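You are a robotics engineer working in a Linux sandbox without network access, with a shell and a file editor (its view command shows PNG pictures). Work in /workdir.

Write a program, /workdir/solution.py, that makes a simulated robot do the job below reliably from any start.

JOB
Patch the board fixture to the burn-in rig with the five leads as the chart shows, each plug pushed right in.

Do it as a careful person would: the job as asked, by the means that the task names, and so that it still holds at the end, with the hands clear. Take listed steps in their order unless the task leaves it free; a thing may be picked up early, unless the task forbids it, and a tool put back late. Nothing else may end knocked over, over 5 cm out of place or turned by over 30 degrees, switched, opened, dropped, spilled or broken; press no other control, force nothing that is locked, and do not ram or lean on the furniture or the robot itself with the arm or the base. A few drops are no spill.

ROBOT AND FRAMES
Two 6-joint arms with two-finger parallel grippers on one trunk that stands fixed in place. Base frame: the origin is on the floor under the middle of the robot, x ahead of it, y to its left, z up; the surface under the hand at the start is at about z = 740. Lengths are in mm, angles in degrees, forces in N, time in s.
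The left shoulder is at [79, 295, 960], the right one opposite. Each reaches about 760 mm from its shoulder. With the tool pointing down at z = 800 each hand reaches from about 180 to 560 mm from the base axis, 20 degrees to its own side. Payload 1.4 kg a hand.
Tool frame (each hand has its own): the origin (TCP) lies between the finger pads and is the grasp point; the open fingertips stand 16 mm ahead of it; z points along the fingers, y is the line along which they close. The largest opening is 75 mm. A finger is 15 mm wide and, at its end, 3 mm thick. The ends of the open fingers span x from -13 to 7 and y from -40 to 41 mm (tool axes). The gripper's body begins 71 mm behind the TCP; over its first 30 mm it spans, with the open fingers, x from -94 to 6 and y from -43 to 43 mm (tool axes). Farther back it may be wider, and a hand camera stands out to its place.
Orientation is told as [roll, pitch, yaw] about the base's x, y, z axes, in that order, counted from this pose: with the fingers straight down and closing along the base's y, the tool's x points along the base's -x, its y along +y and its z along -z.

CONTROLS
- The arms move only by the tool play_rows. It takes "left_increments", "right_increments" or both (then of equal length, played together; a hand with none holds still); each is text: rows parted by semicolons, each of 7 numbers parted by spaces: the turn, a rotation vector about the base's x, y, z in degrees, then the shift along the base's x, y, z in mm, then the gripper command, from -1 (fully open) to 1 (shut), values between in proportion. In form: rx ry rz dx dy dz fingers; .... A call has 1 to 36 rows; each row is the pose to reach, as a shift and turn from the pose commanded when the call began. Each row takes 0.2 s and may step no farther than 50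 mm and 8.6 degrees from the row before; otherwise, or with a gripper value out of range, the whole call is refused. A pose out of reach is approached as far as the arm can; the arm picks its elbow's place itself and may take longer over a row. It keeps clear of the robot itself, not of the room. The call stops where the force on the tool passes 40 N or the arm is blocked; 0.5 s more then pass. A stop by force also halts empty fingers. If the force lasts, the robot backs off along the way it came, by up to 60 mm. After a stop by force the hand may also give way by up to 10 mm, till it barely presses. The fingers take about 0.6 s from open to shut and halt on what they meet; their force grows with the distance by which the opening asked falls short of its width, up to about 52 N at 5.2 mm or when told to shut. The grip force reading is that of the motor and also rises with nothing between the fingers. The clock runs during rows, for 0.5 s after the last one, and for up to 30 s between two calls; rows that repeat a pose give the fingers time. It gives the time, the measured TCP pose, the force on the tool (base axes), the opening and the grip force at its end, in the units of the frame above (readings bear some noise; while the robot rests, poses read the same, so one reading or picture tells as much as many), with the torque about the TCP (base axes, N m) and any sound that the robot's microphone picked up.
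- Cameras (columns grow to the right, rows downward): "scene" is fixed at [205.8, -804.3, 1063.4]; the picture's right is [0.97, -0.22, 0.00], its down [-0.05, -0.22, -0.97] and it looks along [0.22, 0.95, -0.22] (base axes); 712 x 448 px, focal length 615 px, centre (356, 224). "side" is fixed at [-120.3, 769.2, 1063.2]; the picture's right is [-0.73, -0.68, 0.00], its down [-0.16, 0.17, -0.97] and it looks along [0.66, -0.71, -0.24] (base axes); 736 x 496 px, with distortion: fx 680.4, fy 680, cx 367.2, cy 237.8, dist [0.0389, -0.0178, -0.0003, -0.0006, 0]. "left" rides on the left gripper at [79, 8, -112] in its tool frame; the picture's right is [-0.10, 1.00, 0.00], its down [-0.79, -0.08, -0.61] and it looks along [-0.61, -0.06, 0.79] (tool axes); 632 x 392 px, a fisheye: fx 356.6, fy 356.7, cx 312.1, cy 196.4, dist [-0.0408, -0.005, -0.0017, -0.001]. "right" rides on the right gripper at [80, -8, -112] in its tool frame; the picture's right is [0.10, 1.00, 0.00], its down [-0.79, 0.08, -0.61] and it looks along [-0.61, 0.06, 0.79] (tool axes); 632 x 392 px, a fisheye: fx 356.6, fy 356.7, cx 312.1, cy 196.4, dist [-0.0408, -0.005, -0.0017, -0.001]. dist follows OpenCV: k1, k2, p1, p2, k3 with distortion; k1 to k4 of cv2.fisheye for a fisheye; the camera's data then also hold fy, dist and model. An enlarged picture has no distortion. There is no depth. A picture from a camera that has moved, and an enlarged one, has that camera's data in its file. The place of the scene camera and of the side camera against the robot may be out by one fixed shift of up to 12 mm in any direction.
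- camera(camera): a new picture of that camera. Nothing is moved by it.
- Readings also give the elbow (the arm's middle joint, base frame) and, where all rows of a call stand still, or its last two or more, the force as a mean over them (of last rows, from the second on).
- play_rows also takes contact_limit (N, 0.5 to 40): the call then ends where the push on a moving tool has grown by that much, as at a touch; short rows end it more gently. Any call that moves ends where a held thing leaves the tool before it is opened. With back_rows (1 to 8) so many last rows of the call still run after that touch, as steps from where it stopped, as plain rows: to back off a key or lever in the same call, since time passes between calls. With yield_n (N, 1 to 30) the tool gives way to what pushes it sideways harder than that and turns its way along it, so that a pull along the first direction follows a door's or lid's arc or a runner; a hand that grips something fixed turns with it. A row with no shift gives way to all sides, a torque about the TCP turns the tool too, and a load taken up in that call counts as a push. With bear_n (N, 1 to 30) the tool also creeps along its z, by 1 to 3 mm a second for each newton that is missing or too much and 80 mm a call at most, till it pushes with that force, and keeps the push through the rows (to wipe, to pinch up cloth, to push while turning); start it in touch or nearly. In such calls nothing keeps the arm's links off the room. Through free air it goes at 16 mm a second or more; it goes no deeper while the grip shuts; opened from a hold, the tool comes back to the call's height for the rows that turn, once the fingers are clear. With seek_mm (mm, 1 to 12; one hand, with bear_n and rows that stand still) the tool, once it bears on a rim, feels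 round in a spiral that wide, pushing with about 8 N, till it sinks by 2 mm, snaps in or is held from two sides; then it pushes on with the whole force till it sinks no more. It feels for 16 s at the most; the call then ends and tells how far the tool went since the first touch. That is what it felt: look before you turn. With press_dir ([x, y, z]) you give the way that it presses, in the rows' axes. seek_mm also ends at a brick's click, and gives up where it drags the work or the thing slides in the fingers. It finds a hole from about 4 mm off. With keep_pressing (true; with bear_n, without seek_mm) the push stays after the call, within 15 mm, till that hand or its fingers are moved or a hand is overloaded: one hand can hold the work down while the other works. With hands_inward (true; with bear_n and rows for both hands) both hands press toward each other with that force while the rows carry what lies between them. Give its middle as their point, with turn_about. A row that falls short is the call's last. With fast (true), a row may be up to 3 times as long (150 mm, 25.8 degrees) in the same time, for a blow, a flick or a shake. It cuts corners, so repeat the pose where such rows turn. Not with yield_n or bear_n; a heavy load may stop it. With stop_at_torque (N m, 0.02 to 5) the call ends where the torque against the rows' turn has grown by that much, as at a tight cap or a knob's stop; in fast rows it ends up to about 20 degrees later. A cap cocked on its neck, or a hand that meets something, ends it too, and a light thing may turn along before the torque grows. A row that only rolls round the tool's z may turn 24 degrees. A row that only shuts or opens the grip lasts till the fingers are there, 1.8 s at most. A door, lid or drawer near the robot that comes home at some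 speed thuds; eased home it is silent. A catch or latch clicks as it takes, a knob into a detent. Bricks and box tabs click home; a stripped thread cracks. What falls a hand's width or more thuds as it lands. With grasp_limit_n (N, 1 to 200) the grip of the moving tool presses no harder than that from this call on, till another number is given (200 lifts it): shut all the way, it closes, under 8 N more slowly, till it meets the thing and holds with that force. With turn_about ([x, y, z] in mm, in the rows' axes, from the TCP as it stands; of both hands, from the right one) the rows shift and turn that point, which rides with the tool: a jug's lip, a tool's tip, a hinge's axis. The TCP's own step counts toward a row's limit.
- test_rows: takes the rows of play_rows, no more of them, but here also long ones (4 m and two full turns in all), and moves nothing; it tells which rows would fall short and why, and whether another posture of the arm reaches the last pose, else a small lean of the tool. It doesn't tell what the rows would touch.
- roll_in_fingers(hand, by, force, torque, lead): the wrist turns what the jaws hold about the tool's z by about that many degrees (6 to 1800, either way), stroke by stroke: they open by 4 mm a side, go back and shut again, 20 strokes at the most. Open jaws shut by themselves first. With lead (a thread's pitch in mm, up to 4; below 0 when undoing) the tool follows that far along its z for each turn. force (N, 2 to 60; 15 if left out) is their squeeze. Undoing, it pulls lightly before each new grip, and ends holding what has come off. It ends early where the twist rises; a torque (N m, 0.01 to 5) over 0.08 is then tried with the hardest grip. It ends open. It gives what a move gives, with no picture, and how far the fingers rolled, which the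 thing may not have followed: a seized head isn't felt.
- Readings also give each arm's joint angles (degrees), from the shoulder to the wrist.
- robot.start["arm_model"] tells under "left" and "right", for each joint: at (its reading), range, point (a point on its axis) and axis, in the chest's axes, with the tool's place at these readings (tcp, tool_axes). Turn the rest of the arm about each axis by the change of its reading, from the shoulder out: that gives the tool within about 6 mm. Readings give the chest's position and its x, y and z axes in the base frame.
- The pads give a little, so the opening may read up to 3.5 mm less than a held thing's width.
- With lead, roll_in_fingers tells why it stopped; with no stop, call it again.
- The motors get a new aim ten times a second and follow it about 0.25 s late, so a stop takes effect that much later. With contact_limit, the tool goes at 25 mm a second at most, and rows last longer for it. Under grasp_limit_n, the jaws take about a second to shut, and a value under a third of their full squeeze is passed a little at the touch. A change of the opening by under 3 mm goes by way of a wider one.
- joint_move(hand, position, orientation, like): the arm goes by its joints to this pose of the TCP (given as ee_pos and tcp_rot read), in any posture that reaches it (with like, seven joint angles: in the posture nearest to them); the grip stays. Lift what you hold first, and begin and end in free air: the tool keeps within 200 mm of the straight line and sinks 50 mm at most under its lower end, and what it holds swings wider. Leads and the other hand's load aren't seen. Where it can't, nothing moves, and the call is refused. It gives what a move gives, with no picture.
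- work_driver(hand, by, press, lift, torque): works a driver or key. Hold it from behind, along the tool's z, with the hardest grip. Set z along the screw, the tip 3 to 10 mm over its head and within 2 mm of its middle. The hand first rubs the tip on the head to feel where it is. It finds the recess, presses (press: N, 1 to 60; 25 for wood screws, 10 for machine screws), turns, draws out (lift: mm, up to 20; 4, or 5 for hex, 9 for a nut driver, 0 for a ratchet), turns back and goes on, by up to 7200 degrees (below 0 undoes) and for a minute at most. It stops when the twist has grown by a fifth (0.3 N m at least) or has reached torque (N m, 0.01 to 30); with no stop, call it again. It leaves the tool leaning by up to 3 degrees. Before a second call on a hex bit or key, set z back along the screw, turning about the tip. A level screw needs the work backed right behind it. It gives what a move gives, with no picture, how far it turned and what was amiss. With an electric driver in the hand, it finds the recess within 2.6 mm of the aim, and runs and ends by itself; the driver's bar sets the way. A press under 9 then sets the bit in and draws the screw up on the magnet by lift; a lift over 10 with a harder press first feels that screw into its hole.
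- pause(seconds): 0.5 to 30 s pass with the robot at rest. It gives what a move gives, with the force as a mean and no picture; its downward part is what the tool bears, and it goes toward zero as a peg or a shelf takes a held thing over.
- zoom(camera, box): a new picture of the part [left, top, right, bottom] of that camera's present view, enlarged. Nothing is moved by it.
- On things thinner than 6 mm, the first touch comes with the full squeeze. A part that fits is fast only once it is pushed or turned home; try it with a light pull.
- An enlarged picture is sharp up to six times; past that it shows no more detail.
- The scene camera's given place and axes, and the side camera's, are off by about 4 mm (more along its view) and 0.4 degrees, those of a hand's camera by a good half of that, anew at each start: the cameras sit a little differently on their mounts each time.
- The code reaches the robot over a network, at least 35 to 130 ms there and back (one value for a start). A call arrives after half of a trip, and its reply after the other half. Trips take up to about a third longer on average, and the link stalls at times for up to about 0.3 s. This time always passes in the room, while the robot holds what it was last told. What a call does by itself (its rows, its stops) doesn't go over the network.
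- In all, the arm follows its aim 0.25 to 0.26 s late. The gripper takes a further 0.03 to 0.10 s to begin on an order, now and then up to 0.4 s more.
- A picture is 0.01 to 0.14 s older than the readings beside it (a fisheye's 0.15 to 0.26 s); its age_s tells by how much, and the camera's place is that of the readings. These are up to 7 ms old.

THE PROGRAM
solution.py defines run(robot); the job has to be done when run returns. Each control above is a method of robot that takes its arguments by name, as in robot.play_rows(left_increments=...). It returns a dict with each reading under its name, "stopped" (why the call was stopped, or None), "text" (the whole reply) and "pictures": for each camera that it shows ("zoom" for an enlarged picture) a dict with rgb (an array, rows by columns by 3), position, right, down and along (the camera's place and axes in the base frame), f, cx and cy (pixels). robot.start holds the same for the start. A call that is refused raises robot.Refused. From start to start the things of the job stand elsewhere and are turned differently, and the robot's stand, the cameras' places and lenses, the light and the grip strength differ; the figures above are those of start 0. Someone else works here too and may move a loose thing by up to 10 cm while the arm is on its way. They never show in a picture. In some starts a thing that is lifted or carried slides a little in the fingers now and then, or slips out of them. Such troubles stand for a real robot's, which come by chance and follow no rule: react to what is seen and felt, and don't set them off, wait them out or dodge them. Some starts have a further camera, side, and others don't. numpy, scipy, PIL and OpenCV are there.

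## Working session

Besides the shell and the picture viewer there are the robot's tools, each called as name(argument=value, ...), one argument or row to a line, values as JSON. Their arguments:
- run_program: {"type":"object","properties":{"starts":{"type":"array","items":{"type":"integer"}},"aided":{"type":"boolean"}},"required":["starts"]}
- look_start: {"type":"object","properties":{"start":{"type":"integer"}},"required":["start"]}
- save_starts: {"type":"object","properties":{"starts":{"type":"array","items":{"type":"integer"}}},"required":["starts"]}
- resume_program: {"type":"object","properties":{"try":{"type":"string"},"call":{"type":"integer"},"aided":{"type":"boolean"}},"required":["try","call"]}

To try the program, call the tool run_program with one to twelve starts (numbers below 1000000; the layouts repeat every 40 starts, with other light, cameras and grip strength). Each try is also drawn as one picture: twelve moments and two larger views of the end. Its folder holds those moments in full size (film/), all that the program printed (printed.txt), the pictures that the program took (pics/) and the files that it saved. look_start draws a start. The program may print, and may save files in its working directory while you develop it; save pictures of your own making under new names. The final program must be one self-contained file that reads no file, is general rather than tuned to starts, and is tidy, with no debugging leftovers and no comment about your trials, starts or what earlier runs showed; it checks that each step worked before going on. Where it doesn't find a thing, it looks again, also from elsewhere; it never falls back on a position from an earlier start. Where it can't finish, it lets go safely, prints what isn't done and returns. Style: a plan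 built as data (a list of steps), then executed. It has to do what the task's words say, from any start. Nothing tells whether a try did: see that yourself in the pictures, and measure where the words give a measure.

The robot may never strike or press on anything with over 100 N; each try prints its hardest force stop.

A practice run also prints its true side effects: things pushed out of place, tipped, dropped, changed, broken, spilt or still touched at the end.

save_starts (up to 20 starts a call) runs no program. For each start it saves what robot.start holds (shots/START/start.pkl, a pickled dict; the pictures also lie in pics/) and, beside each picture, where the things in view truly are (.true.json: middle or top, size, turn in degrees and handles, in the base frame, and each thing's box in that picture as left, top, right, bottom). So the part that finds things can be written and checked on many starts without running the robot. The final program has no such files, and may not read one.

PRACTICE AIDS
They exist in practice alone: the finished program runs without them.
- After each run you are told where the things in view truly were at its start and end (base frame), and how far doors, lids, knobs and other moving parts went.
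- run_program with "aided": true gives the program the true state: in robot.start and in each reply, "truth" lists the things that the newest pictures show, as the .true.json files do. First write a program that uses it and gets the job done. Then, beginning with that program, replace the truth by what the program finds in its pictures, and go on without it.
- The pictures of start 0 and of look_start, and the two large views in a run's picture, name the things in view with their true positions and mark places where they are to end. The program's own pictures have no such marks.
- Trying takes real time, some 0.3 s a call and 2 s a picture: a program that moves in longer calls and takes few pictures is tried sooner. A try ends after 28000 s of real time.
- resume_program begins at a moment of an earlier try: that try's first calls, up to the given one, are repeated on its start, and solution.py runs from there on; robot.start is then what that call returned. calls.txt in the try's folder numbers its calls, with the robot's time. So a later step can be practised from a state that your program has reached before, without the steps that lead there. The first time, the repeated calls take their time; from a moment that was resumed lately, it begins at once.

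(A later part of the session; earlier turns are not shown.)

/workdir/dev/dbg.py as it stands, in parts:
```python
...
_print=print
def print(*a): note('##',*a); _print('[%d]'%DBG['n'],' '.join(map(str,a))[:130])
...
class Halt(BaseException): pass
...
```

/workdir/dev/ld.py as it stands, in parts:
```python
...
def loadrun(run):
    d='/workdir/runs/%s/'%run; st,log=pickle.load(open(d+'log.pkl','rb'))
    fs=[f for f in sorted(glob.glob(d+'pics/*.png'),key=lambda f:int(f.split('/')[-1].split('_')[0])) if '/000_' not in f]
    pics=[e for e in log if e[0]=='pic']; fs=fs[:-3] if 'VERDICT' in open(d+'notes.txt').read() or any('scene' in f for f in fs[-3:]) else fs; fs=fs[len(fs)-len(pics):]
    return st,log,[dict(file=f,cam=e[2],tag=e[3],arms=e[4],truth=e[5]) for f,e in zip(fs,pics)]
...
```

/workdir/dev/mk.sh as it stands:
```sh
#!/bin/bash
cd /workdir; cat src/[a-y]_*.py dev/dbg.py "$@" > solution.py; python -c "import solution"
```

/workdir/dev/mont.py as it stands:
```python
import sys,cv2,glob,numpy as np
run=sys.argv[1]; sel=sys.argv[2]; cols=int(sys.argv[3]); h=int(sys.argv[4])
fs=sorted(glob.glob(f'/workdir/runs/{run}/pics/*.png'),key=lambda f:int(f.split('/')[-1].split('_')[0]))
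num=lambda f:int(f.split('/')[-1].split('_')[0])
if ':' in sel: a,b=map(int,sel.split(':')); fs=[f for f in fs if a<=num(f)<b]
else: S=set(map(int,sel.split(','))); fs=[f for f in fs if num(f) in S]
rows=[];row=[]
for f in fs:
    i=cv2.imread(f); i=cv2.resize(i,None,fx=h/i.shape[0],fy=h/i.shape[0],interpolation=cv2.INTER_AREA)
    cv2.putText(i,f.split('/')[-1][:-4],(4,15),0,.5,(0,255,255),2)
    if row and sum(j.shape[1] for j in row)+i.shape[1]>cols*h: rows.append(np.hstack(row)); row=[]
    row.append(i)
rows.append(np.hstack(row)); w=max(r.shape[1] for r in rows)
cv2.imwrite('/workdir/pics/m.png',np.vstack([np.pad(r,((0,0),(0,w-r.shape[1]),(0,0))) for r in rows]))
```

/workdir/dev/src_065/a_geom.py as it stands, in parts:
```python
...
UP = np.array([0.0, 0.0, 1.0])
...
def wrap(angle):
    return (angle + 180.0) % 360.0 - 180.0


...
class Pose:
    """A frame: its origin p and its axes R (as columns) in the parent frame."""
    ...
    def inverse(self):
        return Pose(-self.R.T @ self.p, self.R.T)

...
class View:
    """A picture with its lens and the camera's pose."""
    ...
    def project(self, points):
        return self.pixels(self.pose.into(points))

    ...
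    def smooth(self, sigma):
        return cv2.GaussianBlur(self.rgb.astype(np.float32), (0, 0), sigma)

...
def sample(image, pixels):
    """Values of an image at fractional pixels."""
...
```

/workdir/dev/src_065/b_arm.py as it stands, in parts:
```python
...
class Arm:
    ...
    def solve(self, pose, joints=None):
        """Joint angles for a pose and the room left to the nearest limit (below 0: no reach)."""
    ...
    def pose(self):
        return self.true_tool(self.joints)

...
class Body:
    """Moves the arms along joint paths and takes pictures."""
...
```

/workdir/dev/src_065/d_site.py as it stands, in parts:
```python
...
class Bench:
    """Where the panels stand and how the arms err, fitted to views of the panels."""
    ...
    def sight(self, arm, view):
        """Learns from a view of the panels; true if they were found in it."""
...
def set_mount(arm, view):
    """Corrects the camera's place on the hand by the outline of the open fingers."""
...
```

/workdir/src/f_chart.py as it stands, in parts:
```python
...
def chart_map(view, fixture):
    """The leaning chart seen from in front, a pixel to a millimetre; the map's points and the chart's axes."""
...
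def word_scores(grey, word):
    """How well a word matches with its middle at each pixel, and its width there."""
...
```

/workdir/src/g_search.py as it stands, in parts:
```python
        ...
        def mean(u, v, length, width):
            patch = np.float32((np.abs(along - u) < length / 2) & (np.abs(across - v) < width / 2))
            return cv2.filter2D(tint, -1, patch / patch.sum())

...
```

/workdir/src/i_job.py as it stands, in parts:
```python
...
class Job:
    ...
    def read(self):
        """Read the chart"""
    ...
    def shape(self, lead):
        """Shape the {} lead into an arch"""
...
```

View /workdir/pics/m.png

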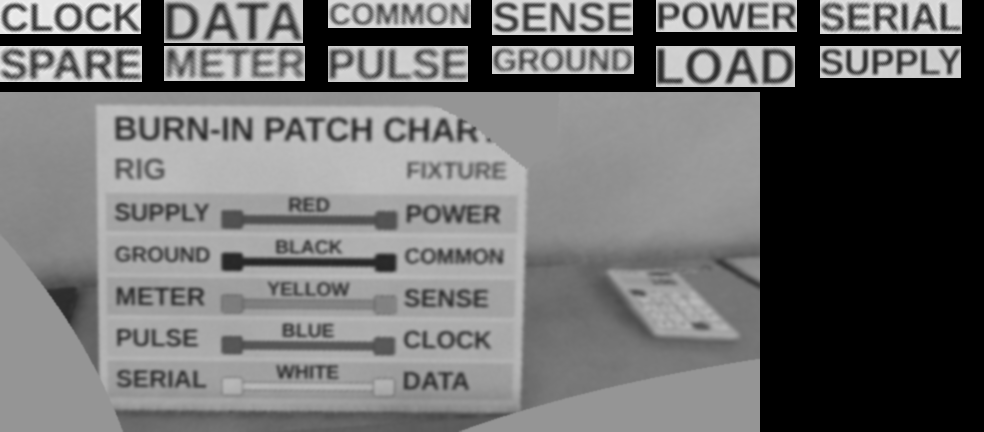

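```bash
cd /workdir; sed -n 80,120p dev/dbg.py; cat dev/res.sh; cat > /tmp/tail38.py <<'E'

_rc=read_chart
def read_chart(view,f,r):
    res=_rc(view,f,r)
    pickle.dump(dict(rgb=view.rgb,pose=(view.pose.p,view.pose.R),fix=(f.pose.p,f.pose.R),words=[f.words,r.words],leg=[f.legibility,r.legibility],map=chart_map(view,f.pose)[0]),open('chart.pkl','wb'))
    _print(res and res[0]); raise Halt()
E
dev/mk.sh /tmp/tail38.py; python dev/mont.py 067_start39 44:135 5.5 220
```

```text
        if not ok: out.append('%s %s%d %s t%d'%(n[:3],e[0],i,np.array(c),t['tilt']))
    print('VERDICT',len(T),'seen;',out or 'OK')
def run(robot):
    global Job
    if RESUME:
        j=pickle.loads(RESUME[1]); j.body.robot=robot; DBG['n']=RESUME[0]; DBG['job']=j; J=Job; Job=lambda r:j
        for a in j.arms: a.read(robot.start)
        j.leads=[l for l in j.leads if l.open_ends()]; j.views=getattr(j,'views',[]); j.bench.fixture.inward,j.bench.rig.inward=1,-1
        j.inspected=False
        if not hasattr(j,'missed'): j.missed=[]; j.places={arm: (lying([400, arm.side * 320, 746], -90 * arm.side), (SLANT, 0)) for arm in j.arms}
    try: _run(robot); verdict(robot,DBG['job'])
    except Halt: pass
    except Exception: note(traceback.format_exc()); _print(traceback.format_exc()[-600:])
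    finally:
        j=DBG['job']; open('notes.txt','w').write('\n'.join(TXT)+'\n'); pickle.dump(CK,open('ck.pkl','wb'))
        pickle.dump(({**robot.start,'extra':[p.pose and (p.pose.p,p.pose.R) for p in j.bench.panels]},LOG),open('log.pkl','wb'))
_cg=Job.check_grip
def _cg2(j,a):
    old=DBG['tag']; DBG['tag']='side'; before=desc(a.plug); _sa=seen_axis; got=[]
    def sa(*x): r=_sa(*x); got.append(heading((a.pose.R.T@r)[::-2])); return r
    globals()['seen_axis']=sa
    try: _cg(j,a)
    finally: globals()['seen_axis']=_sa; DBG['tag']=old; note(' side',a.name,before,'seen',np.array(got),DBG['fit'],'pin',np.degrees((a.pose@a.plug).R[:2,2]),tnear((a.pose@a.plug).p))
Job.check_grip=_cg2
#!/bin/bash
# res.sh RUN CALL [extra files]
cd /workdir; r=$1; n=$2; shift 2
python -c "
import pickle;ck=pickle.load(open('runs/$r/ck.pkl','rb'));assert $n in ck,sorted(ck);print('RESUME=',($n,ck[$n]))" > dev/_res.py && dev/mk.sh dev/_res.py "$@"
Traceback (most recent call last):
  File "/workdir/dev/mont.py", line 2, in <module>
    run=sys.argv[1]; sel=sys.argv[2]; cols=int(sys.argv[3]); h=int(sys.argv[4])
                                           ~~~^^^^^^^^^^^^^
ValueError: invalid literal for int() with base 10: '5.5'
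```

View /workdir/pics/m.png

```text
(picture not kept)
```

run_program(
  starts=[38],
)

```text
start 38: the program ran to its end; ended at 86 s after 37 calls; force stops 0; side effects: none; picture: runs/068_start38/film.png
truly, at the start (base frame, mm): red lead middle [385.0, -384.0, 743.0]; red plug middle [376.0, -280.0, 746.0], turned -22.0 degrees; red plug middle [334.0, -293.0, 746.0], turned -15.0 degrees; black lead middle [533.0, 319.0, 743.0]; black plug middle [568.0, 222.0, 746.0], turned -86.0 degrees; black plug middle [524.0, 216.0, 746.0], turned -77.0 degrees; yellow lead middle [347.0, 357.0, 743.0]; yellow plug middle [380.0, 259.0, 746.0], turned -59.0 degrees; yellow plug middle [336.0, 254.0, 746.0], turned -88.0 degrees; blue lead middle [421.0, 290.0, 743.0]; blue plug middle [435.0, 188.0, 746.0], turned -87.0 degrees; blue plug middle [392.0, 191.0, 746.0], turned -121.0 degrees; white lead middle [590.0, -356.0, 743.0]; white plug middle [570.0, -255.0, 746.0], turned -36.0 degrees; white plug middle [530.0, -272.0, 746.0], turned -32.0 degrees; patch chart middle [711.0, 30.0, 873.0], turned -96.0 degrees
truly, at the end (base frame, mm): red lead middle [385.0, -384.0, 743.0]; red plug middle [376.0, -280.0, 746.0], turned -22.0 degrees; red plug middle [334.0, -293.0, 746.0], turned -15.0 degrees; black lead middle [533.0, 319.0, 743.0]; black plug middle [568.0, 222.0, 746.0], turned -86.0 degrees; black plug middle [524.0, 216.0, 746.0], turned -77.0 degrees; yellow lead middle [347.0, 357.0, 743.0]; yellow plug middle [380.0, 259.0, 746.0], turned -59.0 degrees; yellow plug middle [336.0, 254.0, 746.0], turned -88.0 degrees; blue lead middle [421.0, 290.0, 743.0]; blue plug middle [435.0, 188.0, 746.0], turned -87.0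 degrees; blue plug middle [392.0, 191.0, 746.0], turned -121.0 degrees; white lead middle [590.0, -356.0, 743.0]; white plug middle [570.0, -255.0, 746.0], turned -36.0 degrees; white plug middle [530.0, -272.0, 746.0], turned -32.0 degrees; patch chart middle [711.0, 30.0, 873.0], turned -96.0 degrees
[('blue', 3, 0), ('white', 0, 1), ('black', 4, 2), ('yellow', 2, 3), ('red', 6, 4)]
```

```bash
cd /workdir; cat > dev/t38b.py <<'E'
import sys,json,glob,pickle
src=''.join(open(f).read() for f in sorted(glob.glob('/workdir/src/[a-y]_*.py')))
exec(compile(src,'sol','exec'))
np.set_printoptions(precision=2,suppress=True,linewidth=200)
from PIL import Image
def load(f):
    d=json.load(open(f[:-4]+'.json')); d['rgb']=np.array(Image.open(f).convert('RGB')); return d
st,log=pickle.load(open('/workdir/runs/068_start38/log.pkl','rb'))
class R: start=st
body=Body(R); bench=Bench(body)
fs=sorted(glob.glob('/workdir/runs/067_start38/pics/*.png')); fs=[f for f in fs if '/000_' not in f]
def look(arm,f):
    p=load(f); arm.joints=arm.solve(View(p).told@arm.told_mount.inverse())[0]; body.picture=lambda *a:p; return body.look(arm)
for a,f in zip(body.arms,fs): set_mount(a,look(a,f)); a.width=0.
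def words(bench):
    ims=[np.pad(w,((0,46-w.shape[0]),(0,164-w.shape[1]))) for p in bench.panels for w in p.words]
    return np.vstack([np.hstack(ims[:6]),np.hstack(ims[6:])])
for k,f in enumerate(fs[2:17]):
    arm=body.arms[k>=7]; old=[p.legibility.copy() for p in bench.panels]
    ok=bench.sight(arm,look(arm,f))
    print(f[-13:],ok,[np.nonzero(np.array(p.legibility)!=o)[0].tolist() for p,o in zip(bench.panels,old)],bench.fixture.pose and bench.fixture.pose.p)
out=[words(bench)]
for f in fs[17:21]:
    v=look(body.arms['right' in f],f)
    image,points,foot=chart_map(v,bench.fixture.pose); grey=cv2.GaussianBlur(image.mean(-1),(0,0),0.8)
    print(f[-13:],[np.array([word_scores(grey,w)[0].max() for w in p.words],float) for p in bench.panels],(read_chart(v,*bench.panels) or [None])[0])
    if len(out)<2: out.append(np.pad(grey,((0,0),(0,984-grey.shape[1]))))
cv2.imwrite('/workdir/pics/m2.png',np.uint8(np.vstack(out)))
E
python dev/t38b.py; python dev/mont.py 067_start39 44:135 6 220
```

```text
/006_left.png True [[1, 2, 3, 4], [0, 1, 2, 3, 4, 5, 6]] [409.72   8.91 771.03]
/009_zoom.png True [[0, 1, 2, 3, 4], [1, 2, 3, 4, 5, 6]] [403.02   7.09 771.08]
/012_zoom.png True [[0, 1, 2, 3, 4], [0, 1, 2, 3, 4, 5, 6]] [425.52 -21.95 771.21]
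/014_zoom.png True [[4], [6]] [426.67 -28.85 771.33]
/017_zoom.png True [[2, 3], [4, 5, 6]] [426.14 -29.93 771.29]
/019_zoom.png True [[2, 3], [3, 4, 5, 6]] [424.66 -28.86 771.27]
/022_zoom.png True [[4], []] [422.88 -27.56 771.21]
/026_zoom.png True [[], []] [408.27 -41.16 771.17]
/029_zoom.png True [[], [0]] [404.56 -48.65 771.16]
/031_zoom.png True [[], []] [404.98 -48.3  771.36]
/034_zoom.png True [[], [0]] [404.91 -49.2  771.38]
037_right.png True [[], []] [404.95 -49.14 771.36]
/039_zoom.png True [[0], [0, 1, 2]] [404.87 -49.83 771.36]
/042_zoom.png True [[], []] [404.52 -50.08 771.29]
/045_zoom.png True [[], []] [404.2  -50.78 771.44]
/049_left.png [array([0.91, 0.91, 0.9 , 0.89, 0.86]), array([0.76, 0.91, 0.63, 0.94, 0.93, 0.93, 0.58])] None
/052_left.png [array([0.9 , 0.91, 0.89, 0.89, 0.86]), array([0.75, 0.67, 0.63, 0.98, 0.95, 0.93, 0.57])] None
056_right.png [array([0.93, 0.95, 0.9 , 0.92, 0.9 ]), array([0.79, 0.87, 0.62, 0.91, 0.9 , 0.83, 0.57])] None
059_right.png [array([0.94, 0.94, 0.91, 0.93, 0.92]), array([0.87, 0.84, 0.62, 0.89, 0.86, 0.79, 0.58])] None
```

View /workdir/pics/m2.png

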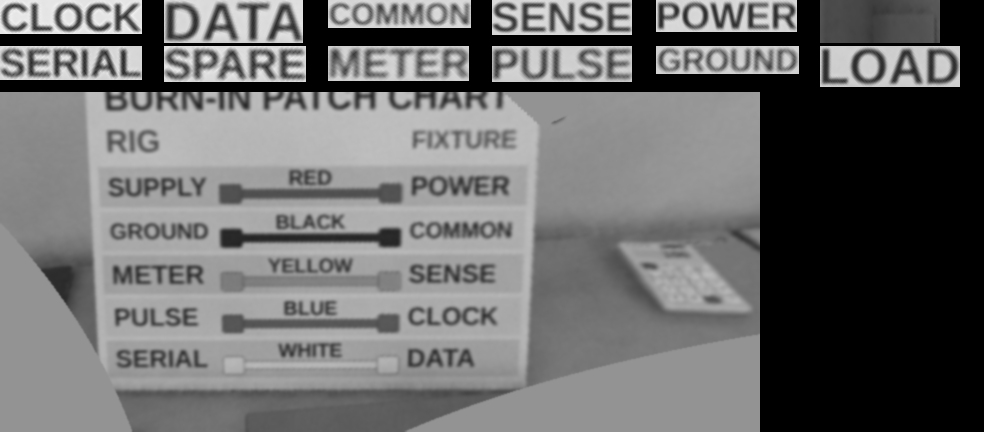

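View /workdir/pics/m.png

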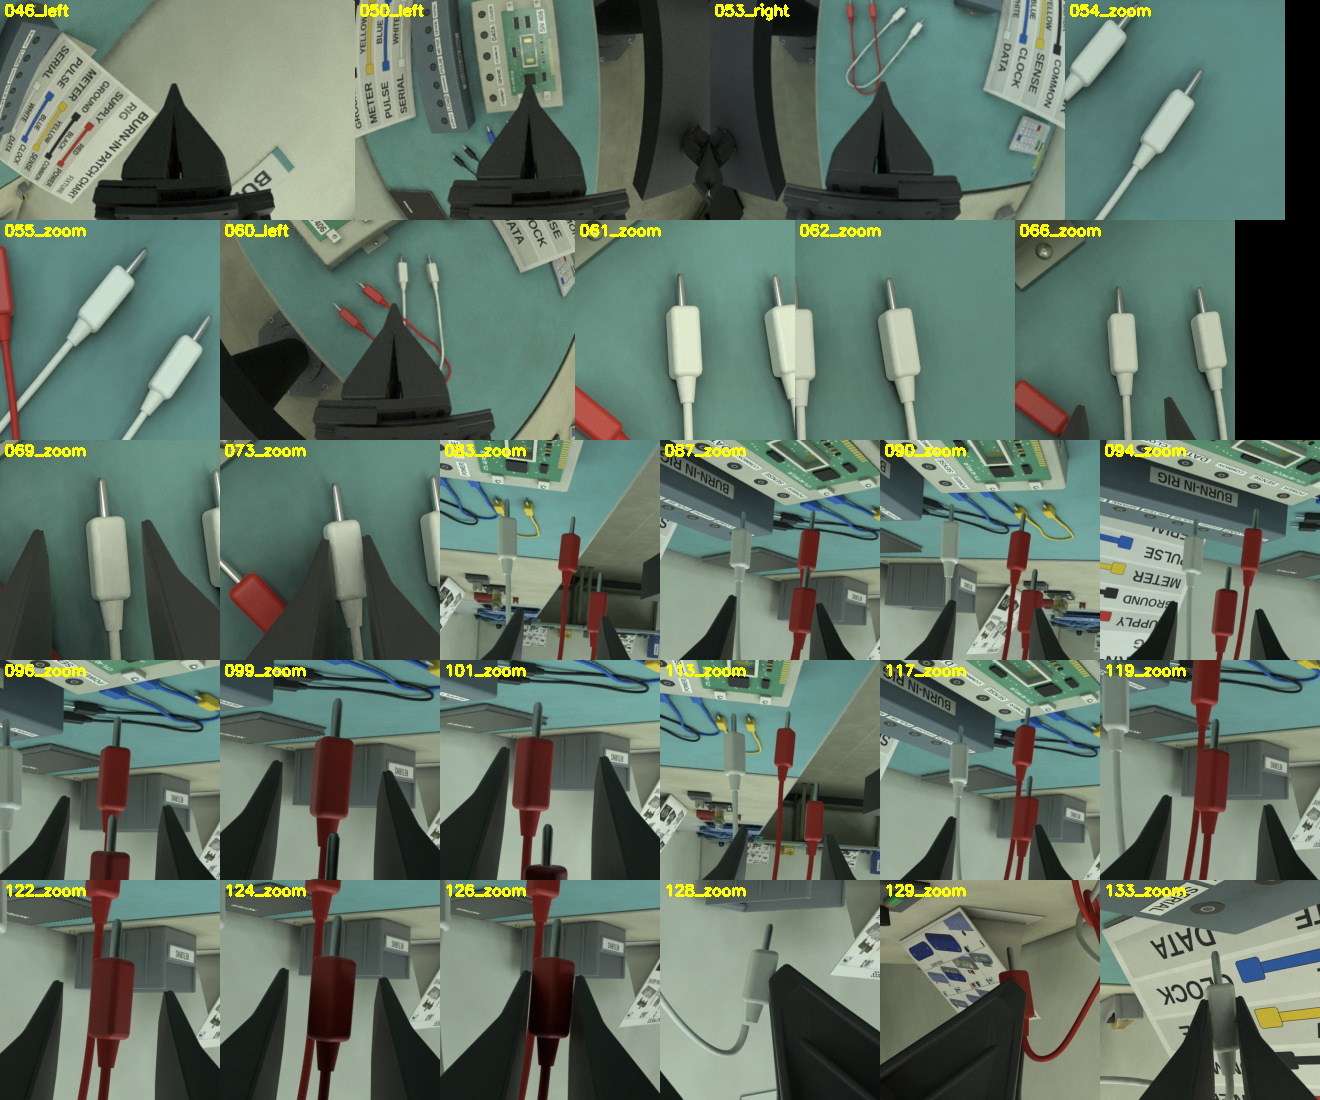

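```bash
cd /workdir; ls runs/067_start39/film; python - <<'E'
import cv2,glob,numpy as np
a=cv2.imread('runs/067_start39/pics/053_right.png')[0:200,200:400]; a=cv2.resize(a,None,fx=3.2,fy=3.2,interpolation=cv2.INTER_CUBIC)
f=sorted(glob.glob('runs/067_start39/film/*'))
b=cv2.imread(f[3]); print(b.shape); h,w=b.shape[:2]; b=b[int(h*.2):int(h*.8),int(w*.28):int(w*.66)]; b=cv2.resize(b,None,fx=640/b.shape[0],fy=640/b.shape[0],interpolation=cv2.INTER_CUBIC)
cv2.imwrite('pics/m.png',np.hstack([a,b]))
E
ls shots | tr '\n' ' '; python - <<'E'
import glob,json,re
for d in sorted(glob.glob('/workdir/shots/*'),key=lambda d:int(d.split('/')[-1]) if d.split('/')[-1].isdigit() else 0):
    T={}
    for f in glob.glob(d+'/pics/*.true.json'):
        j=json.load(open(f)); 
        for t in (j if isinstance(j,list) else j.get('things',[])):
            if 'lead' in t['name']: T[t['name'].split()[0]]=[round(x) for x in t['centre']]
    if any(v[2]>743 for v in T.values()): print(d.split('/')[-1],T)
E
```

```text
00_0s.png
01_58s.png
02_123s.png
03_258s.png
04_420s.png
05_659s.png
06_918s.png
07_1140s.png
08_1409s.png
09_1926s.png
10_2384s.png
11_2915s.png
(400, 640, 3)
0 1 10 100 101 102 103 104 105 106 107 108 109 11 12 13 14 15 16 17 18 19 2 20 21 22 23 24 25 26 27 28 29 3 4 40 41 42 43 44 45 46 47 48 49 5 50 51 52 53 54 55 56 57 58 59 6 60 61 62 63 64 65 66 67 68 69 7 8 80 81 82 83 84 85 86 87 88 89 9 90 91 92 93 94 95 96 97 98 99 3 {'red': [370, -271, 743], 'black': [664, 386, 743], 'yellow': [429, 406, 745], 'blue': [432, 387, 744], 'white': [585, -255, 743]}
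4 {'red': [403, -152, 743], 'black': [538, 463, 743], 'yellow': [293, 459, 744], 'blue': [347, 386, 743], 'white': [475, -229, 743]}
6 {'red': [397, -377, 743], 'black': [515, 218, 743], 'yellow': [384, 330, 744], 'blue': [416, 329, 744], 'white': [507, -332, 743]}
7 {'red': [429, -349, 743], 'black': [497, 328, 744], 'yellow': [274, 346, 743], 'blue': [463, 321, 743], 'white': [504, -291, 743]}
10 {'red': [353, -245, 743], 'black': [559, 352, 743], 'yellow': [373, 353, 744], 'blue': [406, 376, 743], 'white': [526, -325, 743]}
21 {'red': [446, -375, 743], 'black': [567, 278, 743], 'yellow': [361, 310, 743], 'blue': [536, 321, 744], 'white': [604, -370, 743]}
25 {'red': [456, -208, 743], 'black': [559, 388, 743], 'yellow': [375, 329, 744], 'blue': [446, 373, 745], 'white': [532, -290, 743]}
26 {'red': [292, -139, 743], 'black': [576, 422, 743], 'yellow': [410, 396, 743], 'blue': [486, 443, 744], 'white': [397, -161, 743]}
43 {'red': [370, -271, 743], 'black': [664, 386, 743], 'yellow': [429, 406, 745], 'blue': [432, 387, 744], 'white': [585, -255, 743]}
44 {'red': [403, -152, 743], 'black': [538, 463, 743], 'yellow': [293, 459, 744], 'blue': [347, 386, 743], 'white': [475, -229, 743]}
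46 {'red': [397, -377, 743], 'black': [515, 218, 743], 'yellow': [384, 330, 744], 'blue': [416, 329, 744], 'white': [507, -332, 743]}
47 {'red': [429, -349, 743], 'black': [497, 328, 744], 'yellow': [274, 346, 743], 'blue': [463, 321, 743], 'white': [504, -291, 743]}
50 {'red': [353, -245, 743], 'black': [559, 352, 743], 'yellow': [373, 353, 744], 'blue': [406, 376, 743], 'white': [526, -325, 743]}
61 {'red': [446, -375, 743], 'black': [567, 278, 743], 'yellow': [361, 310, 743], 'blue': [536, 321, 744], 'white': [604, -370, 743]}
65 {'red': [456, -208, 743], 'black': [559, 388, 743], 'yellow': [375, 329, 744], 'blue': [446, 373, 745], 'white': [532, -290, 743]}
66 {'red': [292, -139, 743], 'black': [576, 422, 743], 'yellow': [410, 396, 743], 'blue': [486, 443, 744], 'white': [397, -161, 743]}
83 {'red': [370, -271, 743], 'black': [664, 386, 743], 'yellow': [429, 406, 745], 'blue': [432, 387, 744], 'white': [585, -255, 743]}
84 {'red': [403, -152, 743], 'black': [538, 463, 743], 'yellow': [293, 459, 744], 'blue': [347, 386, 743], 'white': [475, -229, 743]}
86 {'red': [397, -377, 743], 'black': [515, 218, 743], 'yellow': [384, 330, 744], 'blue': [416, 329, 744], 'white': [507, -332, 743]}
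87 {'red': [429, -349, 743], 'black': [497, 328, 744], 'yellow': [274, 346, 743], 'blue': [463, 321, 743], 'white': [504, -291, 743]}
90 {'red': [353, -245, 743], 'black': [559, 353, 743], 'yellow': [373, 353, 744], 'blue': [406, 376, 743], 'white': [526, -325, 743]}
101 {'red': [446, -375, 743], 'black': [567, 278, 743], 'yellow': [361, 310, 743], 'blue': [536, 321, 744], 'white': [604, -370, 743]}
105 {'red': [456, -208, 743], 'black': [559, 388, 743], 'yellow': [375, 329, 744], 'blue': [446, 374, 745], 'white': [532, -290, 743]}
106 {'red': [292, -139, 743], 'black': [576, 422, 743], 'yellow': [410, 396, 743], 'blue': [486, 443, 744], 'white': [397, -161, 743]}
```

View /workdir/pics/m.png

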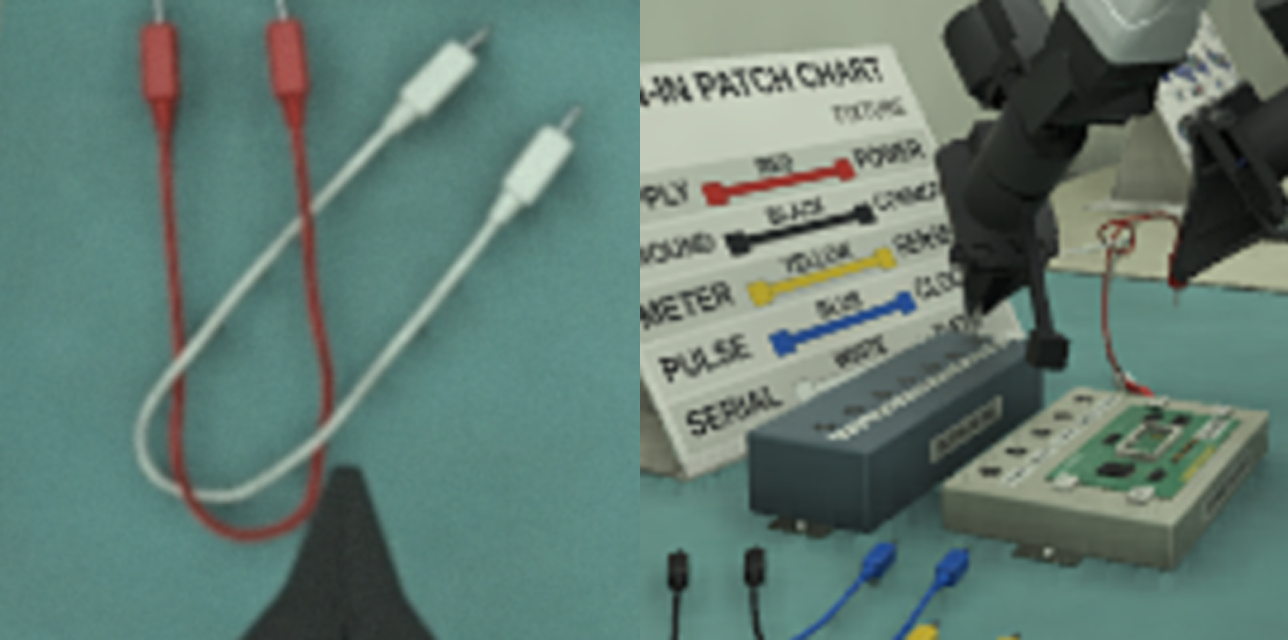

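```bash
cd /workdir/dev; cat ld.py | head -30; cat > t_col.py <<'E'
from ld import *
import re,glob,os
rows=[]
for d in sorted(glob.glob('../runs/0[456]*')):
    if not os.path.exists(d+'/notes.txt') or int(os.path.basename(d)[:3])<44: continue
    try: st,log,pics=loadrun(os.path.basename(d))
    except Exception as e: continue
    E=[e for e in log if e[0]=='pic']; P={e[1]:(e,p) for e,p in zip(E,pics)}; col=None; ph=None
    for l in open(d+'/notes.txt'):
        m=re.match(r'\s*(\d+) ([A-Z_]+) ?(\w*)',l)
        if m and m.group(2) in('FETCH','SHARE','SHAPE','CONNECT_RIG','CONNECT_FIXTURE'): ph=m.group(2); col=m.group(3) or col
        m=re.match(r'\s*(\d+)  standing (\d+) \[([^\]]*)\]',l)
        if m and ph=='SHARE' and int(m.group(1)) in P:
            e,p=P[int(m.group(1))]; c=np.array(m.group(3).split(),float)
            q=json.load(open(p['file'][:-4]+'.json')); q['rgb']=cv2.imread(p['file'])[...,::-1]; v=View(q); v.pose=Pose(*e[4][e[2]]['cam'])
            px=v.project(c+np.outer(np.linspace(-5,5,5),UP)); rgb=np.median(sample(v.smooth(1.5),px),axis=0)
            hsv=cv2.cvtColor(np.float32([[rgb]]),cv2.COLOR_RGB2HSV)[0,0]
            rows.append((col,int(m.group(2)),*hsv,np.percentile(v.rgb.max(-1),75),os.path.basename(d),int(m.group(1))))
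pickle.dump(rows,open('/tmp/col.pkl','wb'))
for col in ('red','yellow','blue','white','black'):
    for reach in (40,16,6):
        a=np.array([r[2:6] for r in rows if r[0]==col and r[1]==reach],float)
        if col=='red': a[:,0]=wrap(a[:,0])
        f=lambda x:np.percentile(x,[0,3,50,97,100]).round(2)
        print(col,reach,len(a),'h',f(a[:,0]).round(),'s',f(a[:,1]),'v',f(a[:,2]).round(),'rel',f(a[:,2]/a[:,3]))
E
time python t_col.py
```

```text
import sys,glob,json,pickle,cv2,numpy as np
np.set_printoptions(precision=2,suppress=True,linewidth=200)
def src(*names):
    return ''.join(open(f).read() for n in names for f in glob.glob('/workdir/src/%s_*.py'%n))
def loadd(f):
    d=json.load(open(f.replace('.png','.json'))); d['rgb']=cv2.imread(f)[...,::-1].copy(); return d
def loadrun(run):
    d='/workdir/runs/%s/'%run; st,log=pickle.load(open(d+'log.pkl','rb'))
    fs=[f for f in sorted(glob.glob(d+'pics/*.png'),key=lambda f:int(f.split('/')[-1].split('_')[0])) if '/000_' not in f]
    pics=[e for e in log if e[0]=='pic']; fs=fs[:-3] if 'VERDICT' in open(d+'notes.txt').read() or any('scene' in f for f in fs[-3:]) else fs; fs=fs[len(fs)-len(pics):]
    return st,log,[dict(file=f,cam=e[2],tag=e[3],arms=e[4],truth=e[5]) for f,e in zip(fs,pics)]
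def draw(view,pix,ok=None,im=None):
    im=view.rgb[...,::-1].copy() if im is None else im
    for i,p in enumerate(pix):
        if np.abs(p).max()<5000: cv2.circle(im,tuple(int(v) for v in (p-.5)*16),12,(0,255,0) if ok is None or ok[i] else (0,0,255),-1,cv2.LINE_AA,4)
    return im
from mont import mont
def view_of(p,G):
    v=G['View'](loadd(p['file'])); A=p['arms'][p['cam']]; v.pose=G['Pose'](*A['cam']); m=G['Pose'](*A['mount'])
    class X: width=A['width']
    for part in G['Arm'].gripper(X): cv2.fillConvexPoly(v.clear,cv2.convexHull(v.pixels(m.into(part)).astype(np.int32)),0)
    return v
def panels_of(st,G):
    P=G['Panel'](5,40.,1),G['Panel'](7,36.,-1)
    for p,e in zip(P,st['extra']): p.pose=G['Pose'](*e)
    return P
def loadjob(run,n,G):
    import types
    m=sys.modules['ckmod']=types.ModuleType('ckmod'); m.__dict__.update(G)
    ck=pickle.load(open('/workdir/runs/%s/ck.pkl'%run,'rb')); return pickle.loads(ck[max(k for k in ck if k<=n)])
Traceback (most recent call last):
  File "/workdir/dev/t_col.py", line 1, in <module>
    from ld import *
  File "/workdir/dev/ld.py", line 17, in <module>
    from mont import mont
  File "/workdir/dev/mont.py", line 2, in <module>
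    run=sys.argv[1]; sel=sys.argv[2]; cols=int(sys.argv[3]); h=int(sys.argv[4])
        ~~~~~~~~^^^
IndexError: list index out of range

real	0m0.149s
user	0m0.211s
sys	0m0.028s
```

```bash
cd /workdir/dev; mv mont.py mont2.py; sed -i '/^from mont import/d' ld.py; sed -i "1a exec(src(*'abcdefghij'))" t_col.py; time python t_col.py
```

```text
red 40 34 h [5. 5. 6. 8. 8.] s [0.7  0.71 0.75 0.78 0.81] v [ 82.  84. 101. 153. 156.] rel [0.54 0.54 0.66 0.81 0.83]
red 16 17 h [5. 5. 6. 7. 8.] s [0.72 0.72 0.74 0.78 0.79] v [ 78.  79. 102. 153. 156.] rel [0.48 0.48 0.58 0.69 0.71]
red 6 17 h [5. 5. 6. 8. 8.] s [0.7  0.7  0.74 0.81 0.82] v [ 54.  59.  80. 108. 112.] rel [0.36 0.38 0.43 0.51 0.52]
yellow 40 44 h [45. 45. 50. 52. 53.] s [0.72 0.72 0.77 0.81 0.83] v [ 94.  97. 124. 227. 255.] rel [0.58 0.7  0.82 1.   1.01]
yellow 16 22 h [45. 45. 50. 53. 54.] s [0.71 0.72 0.76 0.81 0.83] v [ 88.  89. 113. 199. 204.] rel [0.52 0.57 0.74 0.88 0.95]
yellow 6 22 h [45. 45. 51. 55. 55.] s [0.68 0.68 0.75 0.81 0.83] v [ 74.  74.  88. 160. 171.] rel [0.46 0.47 0.59 0.69 0.71]
blue 40 45 h [ 90. 102. 215. 220. 220.] s [0.14 0.15 0.68 0.75 0.76] v [ 24.  26.  91. 168. 174.] rel [0.16 0.18 0.6  0.76 0.86]
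blue 16 22 h [ 76. 115. 215. 218. 219.] s [0.16 0.18 0.68 0.75 0.75] v [ 25.  25.  82. 154. 156.] rel [0.15 0.17 0.53 0.64 0.68]
blue 6 22 h [ 96. 124. 215. 217. 219.] s [0.15 0.18 0.65 0.75 0.75] v [ 22.  23.  71. 111. 112.] rel [0.14 0.15 0.4  0.52 0.6 ]
white 40 38 h [ 51.  56.  71.  94. 105.] s [0.11 0.11 0.16 0.19 0.2 ] v [106. 110. 135. 208. 230.] rel [0.72 0.74 0.85 1.04 1.09]
white 16 19 h [ 56.  58.  72.  96. 103.] s [0.11 0.11 0.15 0.18 0.18] v [102. 107. 127. 205. 235.] rel [0.65 0.65 0.75 0.9  0.92]
white 6 19 h [ 57.  61.  76. 103. 110.] s [0.12 0.13 0.17 0.19 0.19] v [ 87.  89. 100. 174. 201.] rel [0.53 0.53 0.57 0.76 0.82]
black 40 36 h [ 54.  57. 107. 139. 142.] s [0.11 0.11 0.16 0.26 0.29] v [22. 22. 28. 53. 59.] rel [0.15 0.15 0.19 0.22 0.23]
black 16 18 h [ 48.  54. 107. 130. 134.] s [0.11 0.11 0.15 0.24 0.27] v [18. 18. 26. 53. 58.] rel [0.13 0.13 0.17 0.22 0.23]
black 6 18 h [ 54.  59. 102. 135. 135.] s [0.12 0.13 0.18 0.28 0.3 ] v [15. 15. 22. 42. 46.] rel [0.1  0.1  0.14 0.19 0.19]
real	0m16.627s
user	0m15.039s
sys	0m1.257s
```

```bash
cd /workdir/dev; python - <<'E'
import pickle
for r in pickle.load(open('/tmp/col.pkl','rb')):
    if r[0]=='blue' and r[3]<0.4: print(r[1],r[6:],round(float(r[4])))
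E
cd ..; grep -n "sight_standing\|take_hanging\|take_standing\|find_hanging" src/*.py; sed -n 1,60p src/c_board.py
```

```text
40 ('044_start49', 332) 29
40 ('044_start49', 335) 28
16 ('044_start49', 337) 25
6 ('044_start49', 339) 23
4 ('044_start49', 341) 17
40 ('044_start49', 351) 23
40 ('044_start49', 354) 25
16 ('044_start49', 356) 25
6 ('044_start49', 358) 22
4 ('044_start49', 360) 20
src/i_job.py:279:    def take_standing(self, arm, plug, looks, parts=None):
src/i_job.py:283:            found, eye = self.sight_standing(arm, plug, reach, [((-4, 0, 4), (0,))], parts)
src/i_job.py:291:    def sight_standing(self, arm, plug, reach, searches, parts=None):
src/i_job.py:340:        self.take_standing(arm, plug, ((50, 35, 10), (25, 12, 6), (0, 0, 4)), Plug.ABOVE_PANEL)
src/i_job.py:369:            self.take_hanging(top, UNTWIST if top is self.hands["fixture"] and holds_well(top) else 0)
src/i_job.py:423:    def take_hanging(self, top, best):
src/i_job.py:434:            turned, (middle, pin) = best, self.find_hanging(low, middle)
src/i_job.py:445:        self.take_standing(low, plug, ((55, 25, 16), (25, 8, 6), (0, 0, 4)))
src/i_job.py:447:    def find_hanging(self, arm, middle):
src/i_job.py:454:                sights.append(self.sight_standing(arm, Pose(middle, plug_axes(-UP, level(0))), 40, HANGING_SEARCHES))
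src/i_job.py:495:            sight = self.sight_standing(self.body.other(arm), plug, 16, [(range(-20, 21, 4), (0,))], Plug.FORE)
# ---------------------------------------------------------------- fitting outlines

def jacobian(function, x, step=0.02):
    base = function(x)
    return base, np.stack([(function(x + step * e) - base) / step for e in np.eye(len(x))], -1)


def edge_strength(image, pixels, normals, signs, offsets):
    """How much of an edge lies at each offset along the normals.

    Sign 1: brighter outward, -1: darker outward, 0: any change of colour, 2: a bright line.
    """
    spots = pixels[:, None] + normals[:, None] * offsets[None, :, None]
    outer, inner = sample(image, spots + normals[:, None]), sample(image, spots - normals[:, None])
    change, signs = outer - inner, signs[:, None]
    strength = np.where(signs == 0, np.sqrt((change ** 2).mean(-1)), change.mean(-1) * signs)
    if (signs == 2).any():
        line = (2 * sample(image, spots) - outer - inner).mean(-1)
        strength = np.where(signs == 2, line, strength)
    return strength


def fit_outline(view, outline, signs, x, spread, reaches, faint=3.0, usable=True):
    """Draws the parameters of outline(x) -> (pixels, normals) onto the picture's edges.

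    Gives the parameters, their covariance and which points found their edge.
    """
    x, first, image = np.array(x, float), np.array(x, float), view.smooth(0.8)
    prior = np.diag(np.asarray(spread, float) ** -2.0)
    for reach in reaches:
        pixels, normals = outline(x)
        offsets = np.arange(-reach - 0.5, reach + 0.6, 0.25)
        strength = edge_strength(image, pixels, normals, signs, offsets)
        rows, inner = np.arange(len(pixels)), strength[:, 1:-1]
        peaks = (inner >= strength[:, :-2]) & (inner > strength[:, 2:])
        worth = np.sqrt(np.maximum(inner, 0)) * peaks * np.exp(-(offsets[1:-1] / reach) ** 2 / 2)
        best = worth.argmax(1) + 1
        before, top, after = (strength[rows, best + k] for k in (-1, 0, 1))
        found = offsets[best] + 0.125 * (after - before) / np.maximum(2 * top - before - after, 1e-3)
        seen = (worth.max(1) > faint ** 0.5) & view.inside(pixels, reach + 2) & usable
        miss, jac = jacobian(lambda y: ((outline(y)[0] - pixels) * normals).sum(1) - found, x)
        step = np.zeros(len(x))
        for scale in np.geomspace(reach, max(0.35, reach / 8), 8):
            weight = seen / (1 + ((miss + jac @ step) / scale) ** 2) ** 2 / 0.8 ** 2
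            information = jac.T @ (jac * weight[:, None]) + prior
            step = -np.linalg.solve(information, jac.T @ (weight * miss) + prior @ (x - first))
        x += step
    return x, np.linalg.inv(information), seen & (np.abs(miss + jac @ step) < 1.0)


def best_shift(view, pixels, normals, signs, reach, stride):
    """The shift in the picture that lays an outline best on edges, and its score."""
    image = np.log(view.smooth(0.7 * stride + 0.3) + 20)
    steps = np.arange(-(reach // stride), reach // stride + 1) * stride
    shifts = np.stack(np.meshgrid(steps, steps), -1).reshape(-1, 2)
    spots, across = pixels[None] + shifts[:, None], normals[None] * stride
    change = sample(image, spots + across) - sample(image, spots - across)
    strength = np.where(signs == 0, np.abs(change).mean(-1), change.mean(-1) * np.sign(signs))
    score = (np.tanh(strength / 0.12) * view.inside(spots)).mean(1)
    return shifts[score.argmax()], score.max()
```

```bash
cd /workdir; grep -E "FETCH|SHARE|##|VERDICT|CONNECT|grasp|lying" runs/044_start49/notes.txt | awk '$1>290 && $1<480' | cut -c1-150 | head -50; grep -E "VERDICT" runs/044_start49/notes.txt
```

```text
 300 FETCH blue
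 305  lying 14 [ 418.8 -104.2  773.7] 149 dip-0 q1.19 sh0.65 sc0.64 T:blu [-0.8  3.2  4.3] t89
 305  grasp right [ 418.8 -104.2  773.7] (90, 0)
 308  lying 14 None None sh0.24 sc0.53 T:blu [-45.4  55.9  29.7] t89
 309  lying 14 [ 417.1 -103.8  776. ] 150 dip0 q1.30 sh0.71 sc0.59 T:blu [0.9 2.8 2. ] t89
 310  lying 14 [ 417.1 -103.8  775.9] 150 dip0 q1.36 sh0.72 sc0.64 T:blu [0.9 2.8 2.1] t89
 310  grasp right [ 417.1 -103.8  776. ] (90, 0)
 313  lying 22 [ 415.1 -103.7  777.2] 150 dip0 q1.06 sh0.63 sc0.51 T:blu [2.9 2.7 0.8] t89
 315  lying 7 [ 414.7 -101.9  774.3] 151 dip0 q1.27 sh0.63 sc0.64 T:blu [2.3 1.9 3.7] t90
 320 ## Pick up the blue lead: stopped in row 22 (right hand): the force on the tool passed its limit at 44 N (the readings are from after the stop); 
 323 FETCH blue
 323 SHARE blue
 324 ## Take the plugs of the blue lead in both hands: stopped in row 5 (right hand): the force on the tool passed its limit at 52 N (the readings are
 326 FETCH blue
 326 SHARE blue
 362 CONNECT_RIG blue
 447 ## Plug the blue lead into the rig: the plug did not go in
 449 FETCH blue
 449 SHARE blue
 449 CONNECT_RIG blue
 472 CONNECT_FIXTURE blue
 655 ## VERDICT 10 seen; ['bla f0 [ 403. -160.  784.] t0', 'bla r3 [505. -80. 808.] t0', 'blu f1 [  -2. -122.  145.] t90', 'blu f4 [159.  40.  58.] t70']
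```

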